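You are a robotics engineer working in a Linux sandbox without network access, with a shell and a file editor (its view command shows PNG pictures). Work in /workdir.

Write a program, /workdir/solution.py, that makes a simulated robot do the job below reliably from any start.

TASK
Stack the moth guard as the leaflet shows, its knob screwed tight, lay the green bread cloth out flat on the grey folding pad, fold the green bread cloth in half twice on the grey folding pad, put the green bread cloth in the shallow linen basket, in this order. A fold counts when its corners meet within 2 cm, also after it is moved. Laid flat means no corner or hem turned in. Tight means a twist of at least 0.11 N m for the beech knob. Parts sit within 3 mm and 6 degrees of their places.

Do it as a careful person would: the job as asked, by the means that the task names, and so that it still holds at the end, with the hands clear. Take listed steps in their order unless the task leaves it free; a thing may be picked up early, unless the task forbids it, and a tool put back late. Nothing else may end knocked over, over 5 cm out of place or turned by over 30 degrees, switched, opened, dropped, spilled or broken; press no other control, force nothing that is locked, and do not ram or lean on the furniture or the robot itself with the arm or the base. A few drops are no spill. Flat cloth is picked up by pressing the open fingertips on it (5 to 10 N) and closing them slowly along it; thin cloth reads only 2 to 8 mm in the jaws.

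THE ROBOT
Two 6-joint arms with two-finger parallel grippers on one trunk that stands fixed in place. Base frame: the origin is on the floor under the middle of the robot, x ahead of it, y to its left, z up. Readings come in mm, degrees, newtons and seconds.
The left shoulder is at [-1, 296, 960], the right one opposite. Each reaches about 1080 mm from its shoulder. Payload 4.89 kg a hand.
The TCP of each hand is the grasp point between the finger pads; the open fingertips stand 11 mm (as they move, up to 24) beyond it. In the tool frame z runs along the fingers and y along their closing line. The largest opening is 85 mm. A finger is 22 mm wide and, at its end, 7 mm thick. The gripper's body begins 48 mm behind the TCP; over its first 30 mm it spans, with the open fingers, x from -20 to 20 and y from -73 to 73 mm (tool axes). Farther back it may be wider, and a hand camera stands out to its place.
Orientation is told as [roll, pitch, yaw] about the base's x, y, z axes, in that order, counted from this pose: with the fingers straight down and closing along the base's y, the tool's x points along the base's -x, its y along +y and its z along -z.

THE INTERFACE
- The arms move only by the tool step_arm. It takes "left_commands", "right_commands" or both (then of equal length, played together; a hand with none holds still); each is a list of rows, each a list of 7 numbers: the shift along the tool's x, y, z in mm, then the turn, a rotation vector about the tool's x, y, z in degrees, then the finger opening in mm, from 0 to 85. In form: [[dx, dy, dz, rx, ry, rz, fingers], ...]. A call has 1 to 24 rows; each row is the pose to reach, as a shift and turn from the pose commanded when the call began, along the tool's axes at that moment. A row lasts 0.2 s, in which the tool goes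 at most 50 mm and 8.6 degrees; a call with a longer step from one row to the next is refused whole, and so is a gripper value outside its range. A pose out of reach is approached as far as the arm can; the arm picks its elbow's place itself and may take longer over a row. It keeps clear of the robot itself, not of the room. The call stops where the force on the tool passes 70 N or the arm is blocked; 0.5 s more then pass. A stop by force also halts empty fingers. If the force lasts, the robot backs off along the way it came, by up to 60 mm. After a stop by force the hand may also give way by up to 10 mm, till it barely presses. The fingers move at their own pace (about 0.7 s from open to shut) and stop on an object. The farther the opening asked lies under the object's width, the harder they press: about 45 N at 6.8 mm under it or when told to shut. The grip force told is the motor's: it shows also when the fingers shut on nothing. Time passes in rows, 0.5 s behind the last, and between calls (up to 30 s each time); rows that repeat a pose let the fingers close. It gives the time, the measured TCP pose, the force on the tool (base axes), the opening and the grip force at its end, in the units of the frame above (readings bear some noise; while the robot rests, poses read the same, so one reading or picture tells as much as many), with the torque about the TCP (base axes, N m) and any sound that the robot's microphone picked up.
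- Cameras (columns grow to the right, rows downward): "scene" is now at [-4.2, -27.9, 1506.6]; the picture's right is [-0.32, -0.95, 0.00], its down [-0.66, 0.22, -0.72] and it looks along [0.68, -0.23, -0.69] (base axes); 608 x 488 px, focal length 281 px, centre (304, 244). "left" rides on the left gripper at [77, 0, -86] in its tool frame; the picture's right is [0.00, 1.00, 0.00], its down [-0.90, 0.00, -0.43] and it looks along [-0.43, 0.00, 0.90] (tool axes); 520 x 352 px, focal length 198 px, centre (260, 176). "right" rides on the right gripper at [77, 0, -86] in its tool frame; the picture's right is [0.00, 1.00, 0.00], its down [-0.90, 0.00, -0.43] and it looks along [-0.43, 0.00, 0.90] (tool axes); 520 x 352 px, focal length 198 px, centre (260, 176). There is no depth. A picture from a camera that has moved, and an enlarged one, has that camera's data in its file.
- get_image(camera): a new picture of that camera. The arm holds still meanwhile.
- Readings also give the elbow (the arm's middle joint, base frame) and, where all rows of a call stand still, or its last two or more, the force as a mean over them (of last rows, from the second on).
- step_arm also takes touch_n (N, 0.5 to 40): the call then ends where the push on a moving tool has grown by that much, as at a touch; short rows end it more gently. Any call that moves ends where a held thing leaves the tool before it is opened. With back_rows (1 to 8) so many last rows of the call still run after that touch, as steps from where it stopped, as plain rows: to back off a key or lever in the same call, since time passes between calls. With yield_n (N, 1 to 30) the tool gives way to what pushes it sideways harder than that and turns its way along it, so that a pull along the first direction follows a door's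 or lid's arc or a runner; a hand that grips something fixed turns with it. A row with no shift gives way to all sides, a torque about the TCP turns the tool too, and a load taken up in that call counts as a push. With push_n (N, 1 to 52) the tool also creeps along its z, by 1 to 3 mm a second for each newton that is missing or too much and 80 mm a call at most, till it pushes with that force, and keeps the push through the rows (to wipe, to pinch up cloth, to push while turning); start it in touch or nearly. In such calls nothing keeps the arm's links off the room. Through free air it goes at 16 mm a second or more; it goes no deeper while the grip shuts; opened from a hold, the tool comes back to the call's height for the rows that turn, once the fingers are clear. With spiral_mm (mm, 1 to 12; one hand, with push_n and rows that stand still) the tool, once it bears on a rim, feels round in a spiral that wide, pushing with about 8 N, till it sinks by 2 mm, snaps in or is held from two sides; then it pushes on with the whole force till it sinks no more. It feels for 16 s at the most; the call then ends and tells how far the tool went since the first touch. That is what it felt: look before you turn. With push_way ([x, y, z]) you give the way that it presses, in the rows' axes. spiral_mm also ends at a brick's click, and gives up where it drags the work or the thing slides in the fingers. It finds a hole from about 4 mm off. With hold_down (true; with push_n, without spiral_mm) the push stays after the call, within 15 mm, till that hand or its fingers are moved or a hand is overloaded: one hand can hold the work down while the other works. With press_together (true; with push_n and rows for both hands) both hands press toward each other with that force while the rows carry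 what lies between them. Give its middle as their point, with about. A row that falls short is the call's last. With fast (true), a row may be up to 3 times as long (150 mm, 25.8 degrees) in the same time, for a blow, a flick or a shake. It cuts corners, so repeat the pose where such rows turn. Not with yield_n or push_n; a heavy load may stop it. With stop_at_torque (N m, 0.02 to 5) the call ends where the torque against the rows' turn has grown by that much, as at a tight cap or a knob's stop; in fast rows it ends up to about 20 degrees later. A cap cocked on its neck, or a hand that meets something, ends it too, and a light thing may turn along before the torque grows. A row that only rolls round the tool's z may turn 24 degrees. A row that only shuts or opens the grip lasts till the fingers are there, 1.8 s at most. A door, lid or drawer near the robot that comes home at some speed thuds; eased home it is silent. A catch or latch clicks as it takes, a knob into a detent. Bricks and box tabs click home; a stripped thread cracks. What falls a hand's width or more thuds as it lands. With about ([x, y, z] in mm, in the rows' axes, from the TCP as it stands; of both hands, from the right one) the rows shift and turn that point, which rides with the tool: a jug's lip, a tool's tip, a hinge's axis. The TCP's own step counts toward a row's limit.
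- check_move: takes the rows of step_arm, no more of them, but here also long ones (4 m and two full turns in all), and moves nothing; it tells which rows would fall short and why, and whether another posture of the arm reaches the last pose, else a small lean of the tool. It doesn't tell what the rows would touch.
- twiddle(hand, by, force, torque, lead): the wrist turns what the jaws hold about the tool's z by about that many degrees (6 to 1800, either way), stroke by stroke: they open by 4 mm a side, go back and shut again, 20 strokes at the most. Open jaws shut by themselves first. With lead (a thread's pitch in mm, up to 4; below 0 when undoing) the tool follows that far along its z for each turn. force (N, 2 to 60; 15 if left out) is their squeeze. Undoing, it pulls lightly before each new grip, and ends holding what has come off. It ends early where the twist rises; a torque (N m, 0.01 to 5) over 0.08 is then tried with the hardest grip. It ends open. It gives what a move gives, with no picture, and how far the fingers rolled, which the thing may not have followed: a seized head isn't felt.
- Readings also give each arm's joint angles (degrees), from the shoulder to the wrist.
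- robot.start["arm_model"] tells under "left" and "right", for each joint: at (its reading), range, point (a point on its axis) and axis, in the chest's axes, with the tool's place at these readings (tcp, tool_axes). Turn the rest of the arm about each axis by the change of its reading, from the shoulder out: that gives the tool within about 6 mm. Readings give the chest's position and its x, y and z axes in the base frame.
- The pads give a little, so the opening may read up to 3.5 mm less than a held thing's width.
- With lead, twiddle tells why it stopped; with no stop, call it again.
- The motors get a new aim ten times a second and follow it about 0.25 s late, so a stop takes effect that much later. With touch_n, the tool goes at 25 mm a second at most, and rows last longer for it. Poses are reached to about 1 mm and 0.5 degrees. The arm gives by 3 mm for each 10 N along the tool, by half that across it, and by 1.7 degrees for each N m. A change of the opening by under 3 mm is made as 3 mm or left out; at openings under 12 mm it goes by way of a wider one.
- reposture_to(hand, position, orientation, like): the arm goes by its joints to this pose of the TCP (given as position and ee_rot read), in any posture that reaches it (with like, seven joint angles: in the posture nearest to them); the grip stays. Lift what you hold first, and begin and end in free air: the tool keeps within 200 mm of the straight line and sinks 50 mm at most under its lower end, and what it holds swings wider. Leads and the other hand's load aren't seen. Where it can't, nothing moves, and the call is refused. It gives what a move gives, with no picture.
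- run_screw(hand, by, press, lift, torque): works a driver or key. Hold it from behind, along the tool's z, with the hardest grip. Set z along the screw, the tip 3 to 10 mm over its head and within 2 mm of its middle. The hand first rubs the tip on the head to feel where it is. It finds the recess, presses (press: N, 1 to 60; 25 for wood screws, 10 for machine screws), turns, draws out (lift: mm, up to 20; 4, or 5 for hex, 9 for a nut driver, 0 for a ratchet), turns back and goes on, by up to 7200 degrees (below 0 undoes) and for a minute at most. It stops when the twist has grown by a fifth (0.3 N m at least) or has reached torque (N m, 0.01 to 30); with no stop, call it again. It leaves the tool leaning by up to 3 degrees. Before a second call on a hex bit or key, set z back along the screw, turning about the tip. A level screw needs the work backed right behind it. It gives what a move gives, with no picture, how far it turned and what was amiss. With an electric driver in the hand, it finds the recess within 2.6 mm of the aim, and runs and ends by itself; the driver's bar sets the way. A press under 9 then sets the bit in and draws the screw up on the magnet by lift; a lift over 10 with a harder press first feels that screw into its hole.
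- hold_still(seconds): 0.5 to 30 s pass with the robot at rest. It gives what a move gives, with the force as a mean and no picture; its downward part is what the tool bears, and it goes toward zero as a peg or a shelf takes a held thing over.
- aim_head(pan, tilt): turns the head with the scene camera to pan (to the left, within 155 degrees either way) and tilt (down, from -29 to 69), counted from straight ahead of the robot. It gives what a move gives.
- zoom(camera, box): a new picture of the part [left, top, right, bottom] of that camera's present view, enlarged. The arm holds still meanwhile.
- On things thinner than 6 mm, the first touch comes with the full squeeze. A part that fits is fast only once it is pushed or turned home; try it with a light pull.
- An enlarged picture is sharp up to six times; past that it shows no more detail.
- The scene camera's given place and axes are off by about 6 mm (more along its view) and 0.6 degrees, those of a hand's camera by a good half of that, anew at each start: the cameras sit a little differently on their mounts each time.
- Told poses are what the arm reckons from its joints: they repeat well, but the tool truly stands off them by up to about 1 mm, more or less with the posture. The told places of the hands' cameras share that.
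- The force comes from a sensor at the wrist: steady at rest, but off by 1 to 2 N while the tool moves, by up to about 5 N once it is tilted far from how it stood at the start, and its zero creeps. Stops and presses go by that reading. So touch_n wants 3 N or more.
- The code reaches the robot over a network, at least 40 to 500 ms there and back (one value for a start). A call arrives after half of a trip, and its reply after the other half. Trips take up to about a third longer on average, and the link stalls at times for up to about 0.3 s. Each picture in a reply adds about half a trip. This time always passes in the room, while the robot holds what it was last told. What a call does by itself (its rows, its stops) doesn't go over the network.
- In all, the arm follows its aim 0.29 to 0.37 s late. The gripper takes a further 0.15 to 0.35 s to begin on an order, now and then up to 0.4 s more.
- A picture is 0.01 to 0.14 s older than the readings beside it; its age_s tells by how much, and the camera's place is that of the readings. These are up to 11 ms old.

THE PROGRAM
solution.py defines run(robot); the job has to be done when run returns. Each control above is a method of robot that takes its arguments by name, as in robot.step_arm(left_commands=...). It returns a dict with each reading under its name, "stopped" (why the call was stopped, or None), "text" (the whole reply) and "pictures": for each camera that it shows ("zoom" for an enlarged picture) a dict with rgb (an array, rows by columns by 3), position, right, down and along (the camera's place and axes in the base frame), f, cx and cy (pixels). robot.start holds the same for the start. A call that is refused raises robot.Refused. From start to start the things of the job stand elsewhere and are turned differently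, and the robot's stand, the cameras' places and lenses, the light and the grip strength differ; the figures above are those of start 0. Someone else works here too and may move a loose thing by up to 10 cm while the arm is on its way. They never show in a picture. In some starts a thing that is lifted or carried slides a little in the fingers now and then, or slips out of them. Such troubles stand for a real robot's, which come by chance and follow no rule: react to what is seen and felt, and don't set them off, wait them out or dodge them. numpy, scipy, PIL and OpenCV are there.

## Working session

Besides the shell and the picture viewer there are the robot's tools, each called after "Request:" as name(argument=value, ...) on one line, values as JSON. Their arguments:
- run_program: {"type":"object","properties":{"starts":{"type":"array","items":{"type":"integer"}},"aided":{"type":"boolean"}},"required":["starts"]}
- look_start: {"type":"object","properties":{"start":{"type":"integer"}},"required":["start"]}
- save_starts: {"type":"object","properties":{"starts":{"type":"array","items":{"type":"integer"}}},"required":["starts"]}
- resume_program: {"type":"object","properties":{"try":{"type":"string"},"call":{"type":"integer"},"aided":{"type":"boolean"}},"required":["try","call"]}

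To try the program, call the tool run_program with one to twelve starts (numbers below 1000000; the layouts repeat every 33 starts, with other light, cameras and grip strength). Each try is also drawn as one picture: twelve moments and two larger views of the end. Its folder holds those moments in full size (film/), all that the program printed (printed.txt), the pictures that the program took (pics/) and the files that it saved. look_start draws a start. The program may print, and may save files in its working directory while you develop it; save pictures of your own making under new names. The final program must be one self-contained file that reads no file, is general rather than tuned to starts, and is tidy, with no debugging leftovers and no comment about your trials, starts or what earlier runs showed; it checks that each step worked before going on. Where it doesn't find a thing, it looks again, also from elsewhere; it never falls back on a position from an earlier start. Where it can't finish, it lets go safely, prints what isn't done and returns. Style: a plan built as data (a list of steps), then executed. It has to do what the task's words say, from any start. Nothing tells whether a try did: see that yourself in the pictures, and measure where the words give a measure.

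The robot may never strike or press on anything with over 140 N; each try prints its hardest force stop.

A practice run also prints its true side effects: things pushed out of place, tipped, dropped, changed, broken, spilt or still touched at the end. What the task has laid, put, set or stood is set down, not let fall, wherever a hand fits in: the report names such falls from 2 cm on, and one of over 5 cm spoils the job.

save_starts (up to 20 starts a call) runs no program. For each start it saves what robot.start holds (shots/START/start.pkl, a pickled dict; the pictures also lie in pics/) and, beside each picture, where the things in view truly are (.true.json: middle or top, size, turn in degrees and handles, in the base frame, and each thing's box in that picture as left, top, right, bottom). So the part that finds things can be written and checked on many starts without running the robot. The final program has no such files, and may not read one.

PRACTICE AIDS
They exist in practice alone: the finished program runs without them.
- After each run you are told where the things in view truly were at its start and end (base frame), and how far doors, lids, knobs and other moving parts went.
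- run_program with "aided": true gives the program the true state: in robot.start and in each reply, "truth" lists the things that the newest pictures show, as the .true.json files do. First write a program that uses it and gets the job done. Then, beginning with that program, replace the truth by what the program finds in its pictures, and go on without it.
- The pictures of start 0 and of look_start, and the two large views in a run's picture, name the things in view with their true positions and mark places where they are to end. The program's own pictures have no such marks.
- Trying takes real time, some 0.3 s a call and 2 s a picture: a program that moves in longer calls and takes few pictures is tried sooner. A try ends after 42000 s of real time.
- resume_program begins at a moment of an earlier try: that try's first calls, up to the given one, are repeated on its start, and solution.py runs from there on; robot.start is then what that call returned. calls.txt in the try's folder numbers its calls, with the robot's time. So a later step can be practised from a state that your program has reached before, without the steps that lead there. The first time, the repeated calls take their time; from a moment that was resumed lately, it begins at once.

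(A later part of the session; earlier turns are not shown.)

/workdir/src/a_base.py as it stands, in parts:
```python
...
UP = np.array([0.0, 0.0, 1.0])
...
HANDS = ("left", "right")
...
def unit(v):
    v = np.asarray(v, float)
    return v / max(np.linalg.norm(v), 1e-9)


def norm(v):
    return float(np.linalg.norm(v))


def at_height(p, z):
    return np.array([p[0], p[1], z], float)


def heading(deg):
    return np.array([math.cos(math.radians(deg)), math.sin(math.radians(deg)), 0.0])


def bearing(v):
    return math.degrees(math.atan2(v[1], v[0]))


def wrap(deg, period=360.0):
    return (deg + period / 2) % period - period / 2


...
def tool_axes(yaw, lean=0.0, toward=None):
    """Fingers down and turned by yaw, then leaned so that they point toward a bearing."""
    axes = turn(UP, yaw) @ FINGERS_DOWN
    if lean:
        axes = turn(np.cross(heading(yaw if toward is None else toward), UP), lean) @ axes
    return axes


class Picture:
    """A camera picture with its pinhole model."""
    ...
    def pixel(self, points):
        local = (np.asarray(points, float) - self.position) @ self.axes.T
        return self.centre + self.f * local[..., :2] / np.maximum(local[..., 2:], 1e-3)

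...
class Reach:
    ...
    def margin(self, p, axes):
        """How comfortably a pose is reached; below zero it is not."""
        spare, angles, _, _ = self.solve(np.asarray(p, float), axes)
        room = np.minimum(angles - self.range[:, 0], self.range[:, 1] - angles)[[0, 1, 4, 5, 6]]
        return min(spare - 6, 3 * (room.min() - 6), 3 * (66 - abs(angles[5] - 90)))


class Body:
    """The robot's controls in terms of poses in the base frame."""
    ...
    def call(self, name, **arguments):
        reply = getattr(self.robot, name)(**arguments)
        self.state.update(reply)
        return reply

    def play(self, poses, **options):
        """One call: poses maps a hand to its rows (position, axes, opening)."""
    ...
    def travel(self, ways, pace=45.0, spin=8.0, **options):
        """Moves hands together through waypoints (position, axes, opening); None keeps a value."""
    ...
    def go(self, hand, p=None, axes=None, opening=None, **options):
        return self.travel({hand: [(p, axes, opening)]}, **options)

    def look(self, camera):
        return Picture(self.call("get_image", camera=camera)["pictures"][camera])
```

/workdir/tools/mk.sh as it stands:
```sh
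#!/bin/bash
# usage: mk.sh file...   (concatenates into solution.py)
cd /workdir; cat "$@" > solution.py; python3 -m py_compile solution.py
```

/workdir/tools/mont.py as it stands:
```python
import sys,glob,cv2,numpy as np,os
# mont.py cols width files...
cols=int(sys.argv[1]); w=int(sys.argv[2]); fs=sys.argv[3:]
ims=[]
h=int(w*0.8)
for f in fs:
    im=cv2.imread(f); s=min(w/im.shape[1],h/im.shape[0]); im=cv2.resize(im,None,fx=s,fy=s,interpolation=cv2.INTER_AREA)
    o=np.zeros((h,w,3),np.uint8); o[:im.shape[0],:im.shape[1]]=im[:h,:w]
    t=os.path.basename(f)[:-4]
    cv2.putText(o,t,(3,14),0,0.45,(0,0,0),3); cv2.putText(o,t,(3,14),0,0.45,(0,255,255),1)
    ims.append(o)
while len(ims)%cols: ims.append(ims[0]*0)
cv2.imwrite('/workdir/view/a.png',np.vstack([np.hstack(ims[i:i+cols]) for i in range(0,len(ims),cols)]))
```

Request:
run_program(starts=[0,3,10,13], aided=true)

```text
start 0: the program ran to its end; ended at 84 s after 37 calls; force stops 2, the hardest at 86 N; side effects: none; picture: runs/007_start0/film.png
truly, at the start (base frame, mm): moth guard foot middle [761.0, -116.0, 822.0], turned -96.0 degrees; cedar ring middle [662.0, 85.0, 754.0], turned 116.0 degrees; lavender capsule middle [777.0, -36.0, 761.0], turned -61.0 degrees; cedar ring middle [609.0, -9.0, 754.0], turned -119.0 degrees; lavender capsule middle [892.0, 15.0, 761.0], turned -96.0 degrees; cedar ring middle [740.0, 32.0, 757.0], turned -96.0 degrees; lavender capsule middle [906.0, -79.0, 761.0], turned -84.0 degrees; cedar ring middle [674.0, -121.0, 757.0], turned 64.0 degrees; beech knob middle [835.0, -121.0, 763.0], turned -119.0 degrees; green bread cloth middle [778.0, -380.0, 767.0], its own corners [[874.0, -388.0, 757.0], [796.0, -458.0, 743.0], [716.0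, -422.0, 754.0], [815.0, -299.0, 773.0]], 22% lying open; grey folding pad top [775.0, -399.0, 742.0], turned -96.0 degrees; basket top [708.0, -753.0, 747.0], turned -87.0 degrees; moth guard board middle [768.0, -51.0, 746.0], turned -96.0 degrees
truly, at the end (base frame, mm): moth guard foot middle [761.0, -116.0, 822.0], turned -96.0 degrees; cedar ring middle [662.0, 85.0, 754.0], turned 116.0 degrees; lavender capsule middle [777.0, -36.0, 761.0], turned -61.0 degrees; cedar ring middle [609.0, -9.0, 754.0], turned -119.0 degrees; lavender capsule middle [892.0, 15.0, 761.0], turned -96.0 degrees; cedar ring middle [740.0, 32.0, 757.0], turned -96.0 degrees; lavender capsule middle [906.0, -79.0, 761.0], turned -84.0 degrees; cedar ring middle [674.0, -121.0, 757.0], turned 64.0 degrees; beech knob middle [835.0, -121.0, 763.0], turned -119.0 degrees; green bread cloth middle [710.0, -314.0, 759.0], its own corners [[699.0, -158.0, 743.0], [736.0, -241.0, 743.0], [627.0, -288.0, 743.0], [772.0, -303.0, 780.0]], 21% lying open; grey folding pad top [775.0, -399.0, 742.0], turned -96.0 degrees; basket top [709.0, -756.0, 747.0], turned -87.0 degrees; moth guard leaflet middle [1062.0, -401.0, 875.0], turned -111.0 degrees; moth guard board middle [768.0, -51.0, 746.0], turned -96.0 degrees
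s [[693, -373, 1018], [750, -403, 1045], [661, -342, 1161], [783, -339, 1171]] sides [69.8, 158.4, 122.4, 180.7]
[ 110.7] laid cloth open 0.19 top 815.0 corners [[690, -181, 743], [738, -255, 743], [638, -295, 775], [772, -312, 781]] sides [88.2, 112.4, 135.2, 159.2]
[ 116.2] touch t 29.8 right p [688.5, -203.4, 767.2] aim [688.5, -203.4, 767.2] rot [-0.2, 0.2, 0.0] F [-0.1, -0.3, 2.2] w 36.4 gf 0.5 stop stopped in row 3 (right hand): the force on the tool changed by as much as was asked; the commanded pose now lies on the row's line, as far along as the tool got ["stopped in row 3 (right hand): the force on the tool changed by as much as was asked; the commanded pose now lies on the row's line, as far along as the tool got"]
[ 136.6] pinch t 36.4 right p [688.2, -203.6, 768.2] aim [688.2, -203.6, 768.2] rot [-0.1, 0.1, 0.0] F [0.1, -1.3, 6.9] w 0.8 gf 1.5 stop None []
[ 141.7] hang cloth open 0.2 top 812.0 corners [[695, -168, 743], [736, -249, 743], [630, -287, 746], [774, -310, 780]] sides [90.8, 112.6, 149.7, 166.7]
[ 145.0] hang cloth open 0.2 top 812.0 corners [[695, -168, 743], [736, -249, 743], [630, -287, 746], [774, -310, 780]] sides [90.8, 112.6, 149.7, 166.7]
[ 154.7] laid cloth open 0.2 top 812.0 corners [[695, -168, 743], [736, -249, 743], [630, -287, 746], [774, -310, 780]] sides [90.8, 112.6, 149.7, 166.7]
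[ 159.8] touch t 58.5 right p [695.6, -189.8, 767.2] aim [695.6, -189.8, 767.2] rot [0.1, 0.0, 0.0] F [0.5, -0.7, 2.0] w 36.8 gf 0.2 stop stopped in row 3 (right hand): the force on the tool changed by as much as was asked; the commanded pose now lies on the row's line, as far along as the tool got ['stops so far: 1, the hardest at 70 N', "stopped in row 3 (right hand): the force on the tool changed by as much as was asked; the commanded pose now lies on the row's line, as far along as the tool got"]
[ 178.4] pinch t 65.2 right p [696.3, -190.5, 768.1] aim [696.3, -190.5, 768.1] rot [-0.1, -0.1, 0.0] F [1.0, -1.3, 6.7] w 1.6 gf 2.2 stop None ['stops so far: 1, the hardest at 70 N']
[ 184.9] hang cloth open 0.21 top 804.0 corners [[699, -158, 743], [736, -241, 743], [627, -288, 743], [772, -303, 780]] sides [90.9, 118.7, 150.4, 166.5]
[ 188.8] hang cloth open 0.21 top 804.0 corners [[699, -158, 743], [736, -241, 743], [627, -288, 743], [772, -303, 780]] sides [90.9, 118.7, 150.4, 166.5]
[ 199.0] laid cloth open 0.21 top 804.0 corners [[699, -158, 743], [736, -241, 743], [627, -288, 743], [772, -303, 780]] sides [90.9, 118.7, 150.4, 166.5]

start 3: the program ran to its end; ended at 61 s after 37 calls; force stops 0; side effects: none; picture: runs/007_start3/film.png
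truly, at the start (base frame, mm): moth guard foot middle [765.0, 62.0, 817.0], turned -87.0 degrees; cedar ring middle [629.0, 246.0, 752.0], turned -79.0 degrees; lavender capsule middle [803.0, 198.0, 758.0], turned 12.0 degrees; cedar ring middle [608.0, 138.0, 751.0], turned 63.0 degrees; lavender capsule middle [868.0, 216.0, 758.0], turned -87.0 degrees; cedar ring middle [718.0, 197.0, 754.0], turned -120.0 degrees; lavender capsule middle [889.0, 118.0, 758.0], turned -2.0 degrees; cedar ring middle [618.0, 2.0, 752.0], turned -161.0 degrees; beech knob middle [675.0, 118.0, 759.0], turned -96.0 degrees; green bread cloth middle [842.0, -200.0, 766.0], its own corners [[937.0, -162.0, 744.0], [870.0, -266.0, 740.0], [742.0, -251.0, 740.0], [854.0, -169.0, 771.0]], 20% lying open; grey folding pad top [824.0, -213.0, 739.0], turned -87.0 degrees; basket top [784.0, -616.0, 744.0], turned -72.0 degrees; moth guard board middle [761.0, 129.0, 743.0], turned -87.0 degrees; shallow linen basket middle [784.0, -616.0, 763.0], turned -72.0 degrees
truly, at the end (base frame, mm): moth guard foot middle [765.0, 62.0, 817.0], turned -87.0 degrees; lavender capsule middle [803.0, 198.0, 758.0], turned 12.0 degrees; cedar ring middle [608.0, 138.0, 751.0], turned 63.0 degrees; lavender capsule middle [868.0, 216.0, 758.0], turned -87.0 degrees; cedar ring middle [718.0, 197.0, 754.0], turned -120.0 degrees; lavender capsule middle [889.0, 118.0, 758.0], turned -2.0 degrees; cedar ring middle [618.0, 2.0, 752.0], turned -161.0 degrees; beech knob middle [675.0, 118.0, 759.0], turned -96.0 degrees; green bread cloth middle [845.0, -189.0, 766.0], its own corners [[937.0, -162.0, 740.0], [918.0, -175.0, 740.0], [827.0, -270.0, 740.0], [819.0, -220.0, 740.0]], 17% lying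 open; grey folding pad top [824.0, -213.0, 739.0], turned -87.0 degrees; basket top [784.0, -616.0, 744.0], turned -72.0 degrees; moth guard board middle [761.0, 129.0, 743.0], turned -87.0 degrees
1.5, 6.2] w 6.8 gf 5.0 stop None []
[  61.4] hang cloth open 0.21 top 801.0 corners [[939, -164, 743], [875, -271, 740], [729, -248, 740], [854, -178, 756]] sides [124.7, 147.8, 144.2, 87.1]
[  75.8] laid cloth open 0.2 top 802.0 corners [[939, -164, 742], [876, -271, 740], [728, -249, 740], [854, -179, 756]] sides [124.2, 149.6, 145.0, 87.4]
[  82.8] touch t 25.3 right p [939.1, -186.1, 764.1] aim [939.1, -186.1, 764.1] rot [0.0, 0.0, 0.1] F [0.2, 0.1, 1.6] w 36.0 gf 0.2 stop stopped in row 3 (right hand): the force on the tool changed by as much as was asked; the commanded pose now lies on the row's line, as far along as the tool got ["stopped in row 3 (right hand): the force on the tool changed by as much as was asked; the commanded pose now lies on the row's line, as far along as the tool got"]
[  88.4] pinch t 27.1 right p [939.3, -186.0, 765.1] aim [939.3, -186.0, 765.1] rot [0.2, -0.2, 0.1] F [-0.6, -0.5, 7.2] w 0.0 gf 31.7 stop None []
[  93.7] hang cloth open 0.21 top 801.0 corners [[947, -175, 744], [876, -271, 740], [728, -249, 740], [854, -178, 756]] sides [119.5, 149.6, 145.5, 93.8]
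[  97.7] hang cloth open 0.21 top 801.0 corners [[947, -175, 744], [876, -271, 740], [728, -249, 740], [854, -178, 756]] sides [119.5, 149.6, 145.5, 93.8]
[ 102.3] laid cloth open 0.21 top 801.0 corners [[947, -175, 744], [876, -271, 740], [728, -249, 740], [854, -178, 756]] sides [119.5, 149.6, 145.5, 93.8]
[ 110.5] touch t 42.5 right p [946.8, -196.2, 764.2] aim [946.8, -196.2, 764.2] rot [0.0, 0.1, 0.1] F [-0.5, -0.2, 1.7] w 36.8 gf 0.1 stop stopped in row 3 (right hand): the force on the tool changed by as much as was asked; the commanded pose now lies on the row's line, as far along as the tool got ["stopped in row 3 (right hand): the force on the tool changed by as much as was asked; the commanded pose now lies on the row's line, as far along as the tool got"]
[ 131.2] pinch t 49.1 right p [946.3, -196.5, 765.1] aim [946.3, -196.5, 765.1] rot [0.0, -0.1, 0.1] F [-1.4, -0.7, 7.9] w 2.4 gf 5.6 stop None []
[ 140.4] hang cloth open 0.13 top 1131.0 corners [[880, -151, 995], [850, -130, 959], [798, -280, 740], [829, -208, 751]] sides [51.4, 270.5, 79.2, 255.7]
[ 148.9] hang cloth open 0.17 top 818.0 corners [[937, -162, 740], [918, -175, 740], [827, -270, 740], [819, -220, 740]] sides [23.0, 131.6, 50.6, 131.5]
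[ 156.1] laid cloth open 0.17 top 818.0 corners [[937, -162, 740], [918, -175, 740], [827, -270, 740], [819, -220, 740]] sides [23.0, 131.6, 50.6, 131.5]

start 10: the program ran to its end; ended at 85 s after 37 calls; force stops 0; side effects: none; picture: runs/007_start10/film.png
truly, at the start (base frame, mm): moth guard foot middle [835.0, -35.0, 823.0], turned -12.0 degrees; cedar ring middle [606.0, 150.0, 748.0], turned 148.0 degrees; lavender capsule middle [818.0, 74.0, 755.0], turned -89.0 degrees; cedar ring middle [619.0, 32.0, 750.0], turned -16.0 degrees; lavender capsule middle [887.0, 125.0, 755.0], turned -86.0 degrees; cedar ring middle [733.0, 89.0, 751.0], turned 115.0 degrees; lavender capsule middle [892.0, 45.0, 755.0], turned -86.0 degrees; cedar ring middle [708.0, -24.0, 751.0], turned 178.0 degrees; beech knob middle [923.0, -32.0, 757.0], turned 112.0 degrees; green bread cloth middle [761.0, -305.0, 757.0], its own corners [[876.0, -267.0, 763.0], [817.0, -376.0, 736.0], [681.0, -373.0, 736.0], [774.0, -156.0, 737.0]], 28% lying open; grey folding pad top [844.0, -309.0, 735.0], turned -86.0 degrees; basket top [832.0, -686.0, 740.0], turned -94.0 degrees; shallow linen basket middle [832.0, -686.0, 757.0], turned -94.0 degrees; moth guard board middle [775.0, 32.0, 739.0], turned -86.0 degrees
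truly, at the end (base frame, mm): moth guard foot middle [835.0, -35.0, 823.0], turned -12.0 degrees; cedar ring middle [606.0, 150.0, 748.0], turned 148.0 degrees; lavender capsule middle [818.0, 74.0, 755.0], turned -89.0 degrees; cedar ring middle [619.0, 32.0, 750.0], turned -16.0 degrees; lavender capsule middle [887.0, 125.0, 755.0], turned -86.0 degrees; cedar ring middle [733.0, 89.0, 751.0], turned 115.0 degrees; lavender capsule middle [892.0, 45.0, 755.0], turned -86.0 degrees; cedar ring middle [708.0, -24.0, 751.0], turned 178.0 degrees; beech knob middle [923.0, -32.0, 757.0], turned 112.0 degrees; green bread cloth middle [667.0, -368.0, 741.0], its own corners [[786.0, -288.0, 736.0], [729.0, -517.0, 738.0], [787.0, -414.0, 736.0], [606.0, -235.0, 698.0]], 39% lying open; grey folding pad top [844.0, -309.0, 735.0], turned -86.0 degrees; basket top [833.0, -694.0, 740.0], turned -92.0 degrees; moth guard board middle [775.0, 32.0, 739.0], turned -86.0 degrees; moth guard leaflet middle [1104.0, -184.0, 868.0], turned -90.0 degrees
None []
[  61.9] hang cloth open 0.16 top 1280.0 corners [[801, -233, 1220], [801, -356, 1102], [647, -333, 1059], [734, -244, 1103]] sides [170.4, 161.5, 132.0, 135.3]
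[ 119.1] laid cloth open 0.22 top 803.0 corners [[775, -195, 779], [776, -237, 736], [622, -156, 736], [718, -111, 737]] sides [60.1, 174.0, 106.0, 109.9]
[ 126.0] touch t 29.8 right p [717.4, -134.1, 759.9] aim [717.4, -134.1, 759.9] rot [-0.1, 0.1, -0.1] F [0.5, -0.3, 1.7] w 36.0 gf 0.1 stop stopped in row 3 (right hand): the force on the tool changed by as much as was asked; the commanded pose now lies on the row's line, as far along as the tool got ["stopped in row 3 (right hand): the force on the tool changed by as much as was asked; the commanded pose now lies on the row's line, as far along as the tool got"]
[ 136.2] pinch t 32.7 right p [717.4, -134.6, 761.1] aim [717.4, -134.6, 761.1] rot [-0.3, 0.1, -0.2] F [-1.0, -0.5, 7.0] w 2.8 gf 24.2 stop None []
[ 148.1] hang cloth open 0.13 top 1249.0 corners [[778, -308, 915], [698, -349, 779], [726, -230, 930], [714, -300, 1223]] sides [163.0, 194.3, 301.5, 314.7]
[ 160.0] hang cloth open 0.14 top 1249.0 corners [[739, -374, 916], [638, -276, 783], [728, -323, 924], [725, -297, 1223]] sides [193.6, 173.8, 300.1, 316.8]
[ 188.4] laid cloth open 0.34 top 779.0 corners [[737, -388, 736], [628, -133, 736], [670, -279, 737], [720, -533, 736]] sides [277.3, 151.9, 258.9, 146.0]
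[ 195.6] touch t 57.2 right p [628.4, -154.4, 760.7] aim [628.4, -154.4, 760.7] rot [-0.2, 0.3, -0.1] F [0.3, 0.0, 2.8] w 36.3 gf 0.0 stop stopped in row 3 (right hand): the force on the tool changed by as much as was asked; the commanded pose now lies on the row's line, as far along as the tool got ["stopped in row 3 (right hand): the force on the tool changed by as much as was asked; the commanded pose now lies on the row's line, as far along as the tool got"]
[ 220.5] pinch t 64.3 right p [628.5, -155.1, 761.5] aim [628.5, -155.1, 761.5] rot [0.0, -0.2, 0.0] F [0.3, -0.5, 6.8] w 4.0 gf 8.8 stop None []
[ 234.3] hang cloth open 0.11 top 1249.0 corners [[788, -210, 935], [719, -296, 1226], [772, -263, 1003], [674, -346, 796]] sides [311.2, 231.6, 243.6, 225.4]
[ 246.3] hang cloth open 0.12 top 1248.0 corners [[826, -367, 930], [730, -297, 1225], [779, -347, 1000], [677, -284, 793]] sides [318.0, 235.6, 239.2, 218.8]
[ 276.2] laid cloth open 0.39 top 772.0 corners [[786, -288, 736], [729, -517, 738], [787, -414, 736], [606, -235, 698]] sides [236.0, 118.2, 257.4, 191.4]

start 13: the program ran to its end; ended at 63 s after 37 calls; force stops 0; side effects: none; picture: runs/007_start13/film.png
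truly, at the start (base frame, mm): moth guard foot middle [784.0, -60.0, 827.0], turned -85.0 degrees; cedar ring middle [644.0, 95.0, 754.0], turned -72.0 degrees; lavender capsule middle [811.0, 87.0, 758.0], turned -139.0 degrees; cedar ring middle [624.0, 1.0, 752.0], turned -102.0 degrees; lavender capsule middle [907.0, 109.0, 758.0], turned 1.0 degrees; cedar ring middle [734.0, 90.0, 754.0], turned -85.0 degrees; lavender capsule middle [890.0, 25.0, 758.0], turned -85.0 degrees; cedar ring middle [701.0, -74.0, 754.0], turned -150.0 degrees; beech knob middle [892.0, -55.0, 760.0], turned -85.0 degrees; green bread cloth middle [874.0, -309.0, 762.0], its own corners [[961.0, -269.0, 741.0], [915.0, -359.0, 738.0], [772.0, -381.0, 738.0], [871.0, -215.0, 781.0]], 23% lying open; grey folding pad top [854.0, -330.0, 738.0], turned -85.0 degrees; basket top [812.0, -706.0, 743.0], turned -92.0 degrees; moth guard board middle [778.0, 10.0, 742.0], turned -85.0 degrees; shallow linen basket middle [812.0, -706.0, 762.0], turned -92.0 degrees
truly, at the end (base frame, mm): moth guard foot middle [784.0, -60.0, 827.0], turned -85.0 degrees; cedar ring middle [644.0, 95.0, 754.0], turned -72.0 degrees; lavender capsule middle [811.0, 87.0, 758.0], turned -139.0 degrees; cedar ring middle [624.0, 1.0, 752.0], turned -102.0 degrees; lavender capsule middle [907.0, 109.0, 758.0], turned 1.0 degrees; cedar ring middle [734.0, 90.0, 754.0], turned -85.0 degrees; lavender capsule middle [890.0, 25.0, 758.0], turned -85.0 degrees; cedar ring middle [701.0, -74.0, 754.0], turned -150.0 degrees; beech knob middle [892.0, -55.0, 760.0], turned -85.0 degrees; green bread cloth middle [827.0, -297.0, 766.0], its own corners [[809.0, -235.0, 745.0], [871.0, -221.0, 741.0],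 [835.0, -291.0, 738.0], [859.0, -267.0, 738.0]], 14% lying open; moth guard board middle [778.0, 10.0, 742.0], turned -85.0 degrees
22.8 stop None []
[  59.6] hang cloth open 0.12 top 1172.0 corners [[830, -330, 909], [877, -337, 995], [828, -366, 1007], [815, -225, 1104]] sides [98.3, 58.2, 171.6, 222.0]
[  91.9] laid cloth open 0.24 top 797.0 corners [[796, -140, 740], [876, -219, 738], [790, -245, 738], [794, -240, 792]] sides [112.4, 89.8, 54.4, 112.7]
[  98.4] touch t 26.4 right p [797.6, -159.8, 762.7] aim [797.6, -159.8, 762.7] rot [0.1, -0.1, -0.2] F [0.0, -0.8, 1.0] w 36.8 gf 0.5 stop stopped in row 3 (right hand): the force on the tool changed by as much as was asked; the commanded pose now lies on the row's line, as far along as the tool got ["stopped in row 3 (right hand): the force on the tool changed by as much as was asked; the commanded pose now lies on the row's line, as far along as the tool got"]
[ 117.8] pinch t 33.0 right p [798.3, -160.1, 763.1] aim [798.3, -160.1, 763.1] rot [0.1, -0.4, -0.2] F [-0.3, -1.2, 7.3] w 2.0 gf 8.4 stop None []
[ 129.2] hang cloth open 0.09 top 1178.0 corners [[826, -273, 1161], [795, -309, 845], [831, -291, 738], [823, -314, 862]] sides [319.6, 114.3, 126.4, 301.8]
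[ 138.9] hang cloth open 0.09 top 1172.0 corners [[835, -280, 1152], [803, -278, 833], [834, -285, 738], [808, -300, 854]] sides [320.6, 100.2, 119.8, 299.9]
[ 148.4] laid cloth open 0.17 top 842.0 corners [[786, -182, 738], [820, -264, 738], [833, -280, 738], [810, -295, 742]] sides [88.8, 20.6, 27.7, 115.6]
[ 157.9] touch t 48.4 right p [787.3, -205.0, 763.2] aim [787.3, -205.0, 763.2] rot [-0.1, -0.1, -0.2] F [-0.2, -0.9, 1.3] w 35.6 gf 0.0 stop stopped in row 3 (right hand): the force on the tool changed by as much as was asked; the commanded pose now lies on the row's line, as far along as the tool got ["stopped in row 3 (right hand): the force on the tool changed by as much as was asked; the commanded pose now lies on the row's line, as far along as the tool got"]
[ 167.9] pinch t 51.0 right p [787.7, -204.7, 764.2] aim [787.7, -204.7, 764.2] rot [-0.1, -0.2, -0.3] F [0.2, 0.3, 5.7] w 2.0 gf 34.6 stop None []
[ 180.0] hang cloth open 0.07 top 1187.0 corners [[830, -285, 1159], [772, -285, 892], [832, -302, 738], [823, -265, 847]] sides [273.2, 166.1, 115.5, 312.7]
[ 196.6] hang cloth open 0.07 top 1186.0 corners [[839, -297, 1157], [823, -241, 887], [831, -301, 738], [853, -289, 846]] sides [276.2, 160.8, 110.9, 311.4]
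[ 210.8] laid cloth open 0.14 top 824.0 corners [[809, -235, 745], [871, -221, 741], [835, -291, 738], [859, -267, 738]] sides [63.7, 78.8, 33.9, 59.8]
```

```bash
cd /workdir; ls runs; for d in $(ls -d runs/* | tail -4); do tail -1 $d/printed.txt; done
```

```text
002_start1
004_start0
006_start11
007_start0
007_start10
007_start13
007_start3
[ 199.0] laid cloth open 0.21 top 804.0 corners [[699, -158, 743], [736, -241, 743], [627, -288, 743], [772, -303, 780]] sides [90.9, 118.7, 150.4, 166.5]
[ 276.2] laid cloth open 0.39 top 772.0 corners [[786, -288, 736], [729, -517, 738], [787, -414, 736], [606, -235, 698]] sides [236.0, 118.2, 257.4, 191.4]
[ 210.8] laid cloth open 0.14 top 824.0 corners [[809, -235, 745], [871, -221, 741], [835, -291, 738], [859, -267, 738]] sides [63.7, 78.8, 33.9, 59.8]
[ 156.1] laid cloth open 0.17 top 818.0 corners [[937, -162, 740], [918, -175, 740], [827, -270, 740], [819, -220, 740]] sides [23.0, 131.6, 50.6, 131.5]
```

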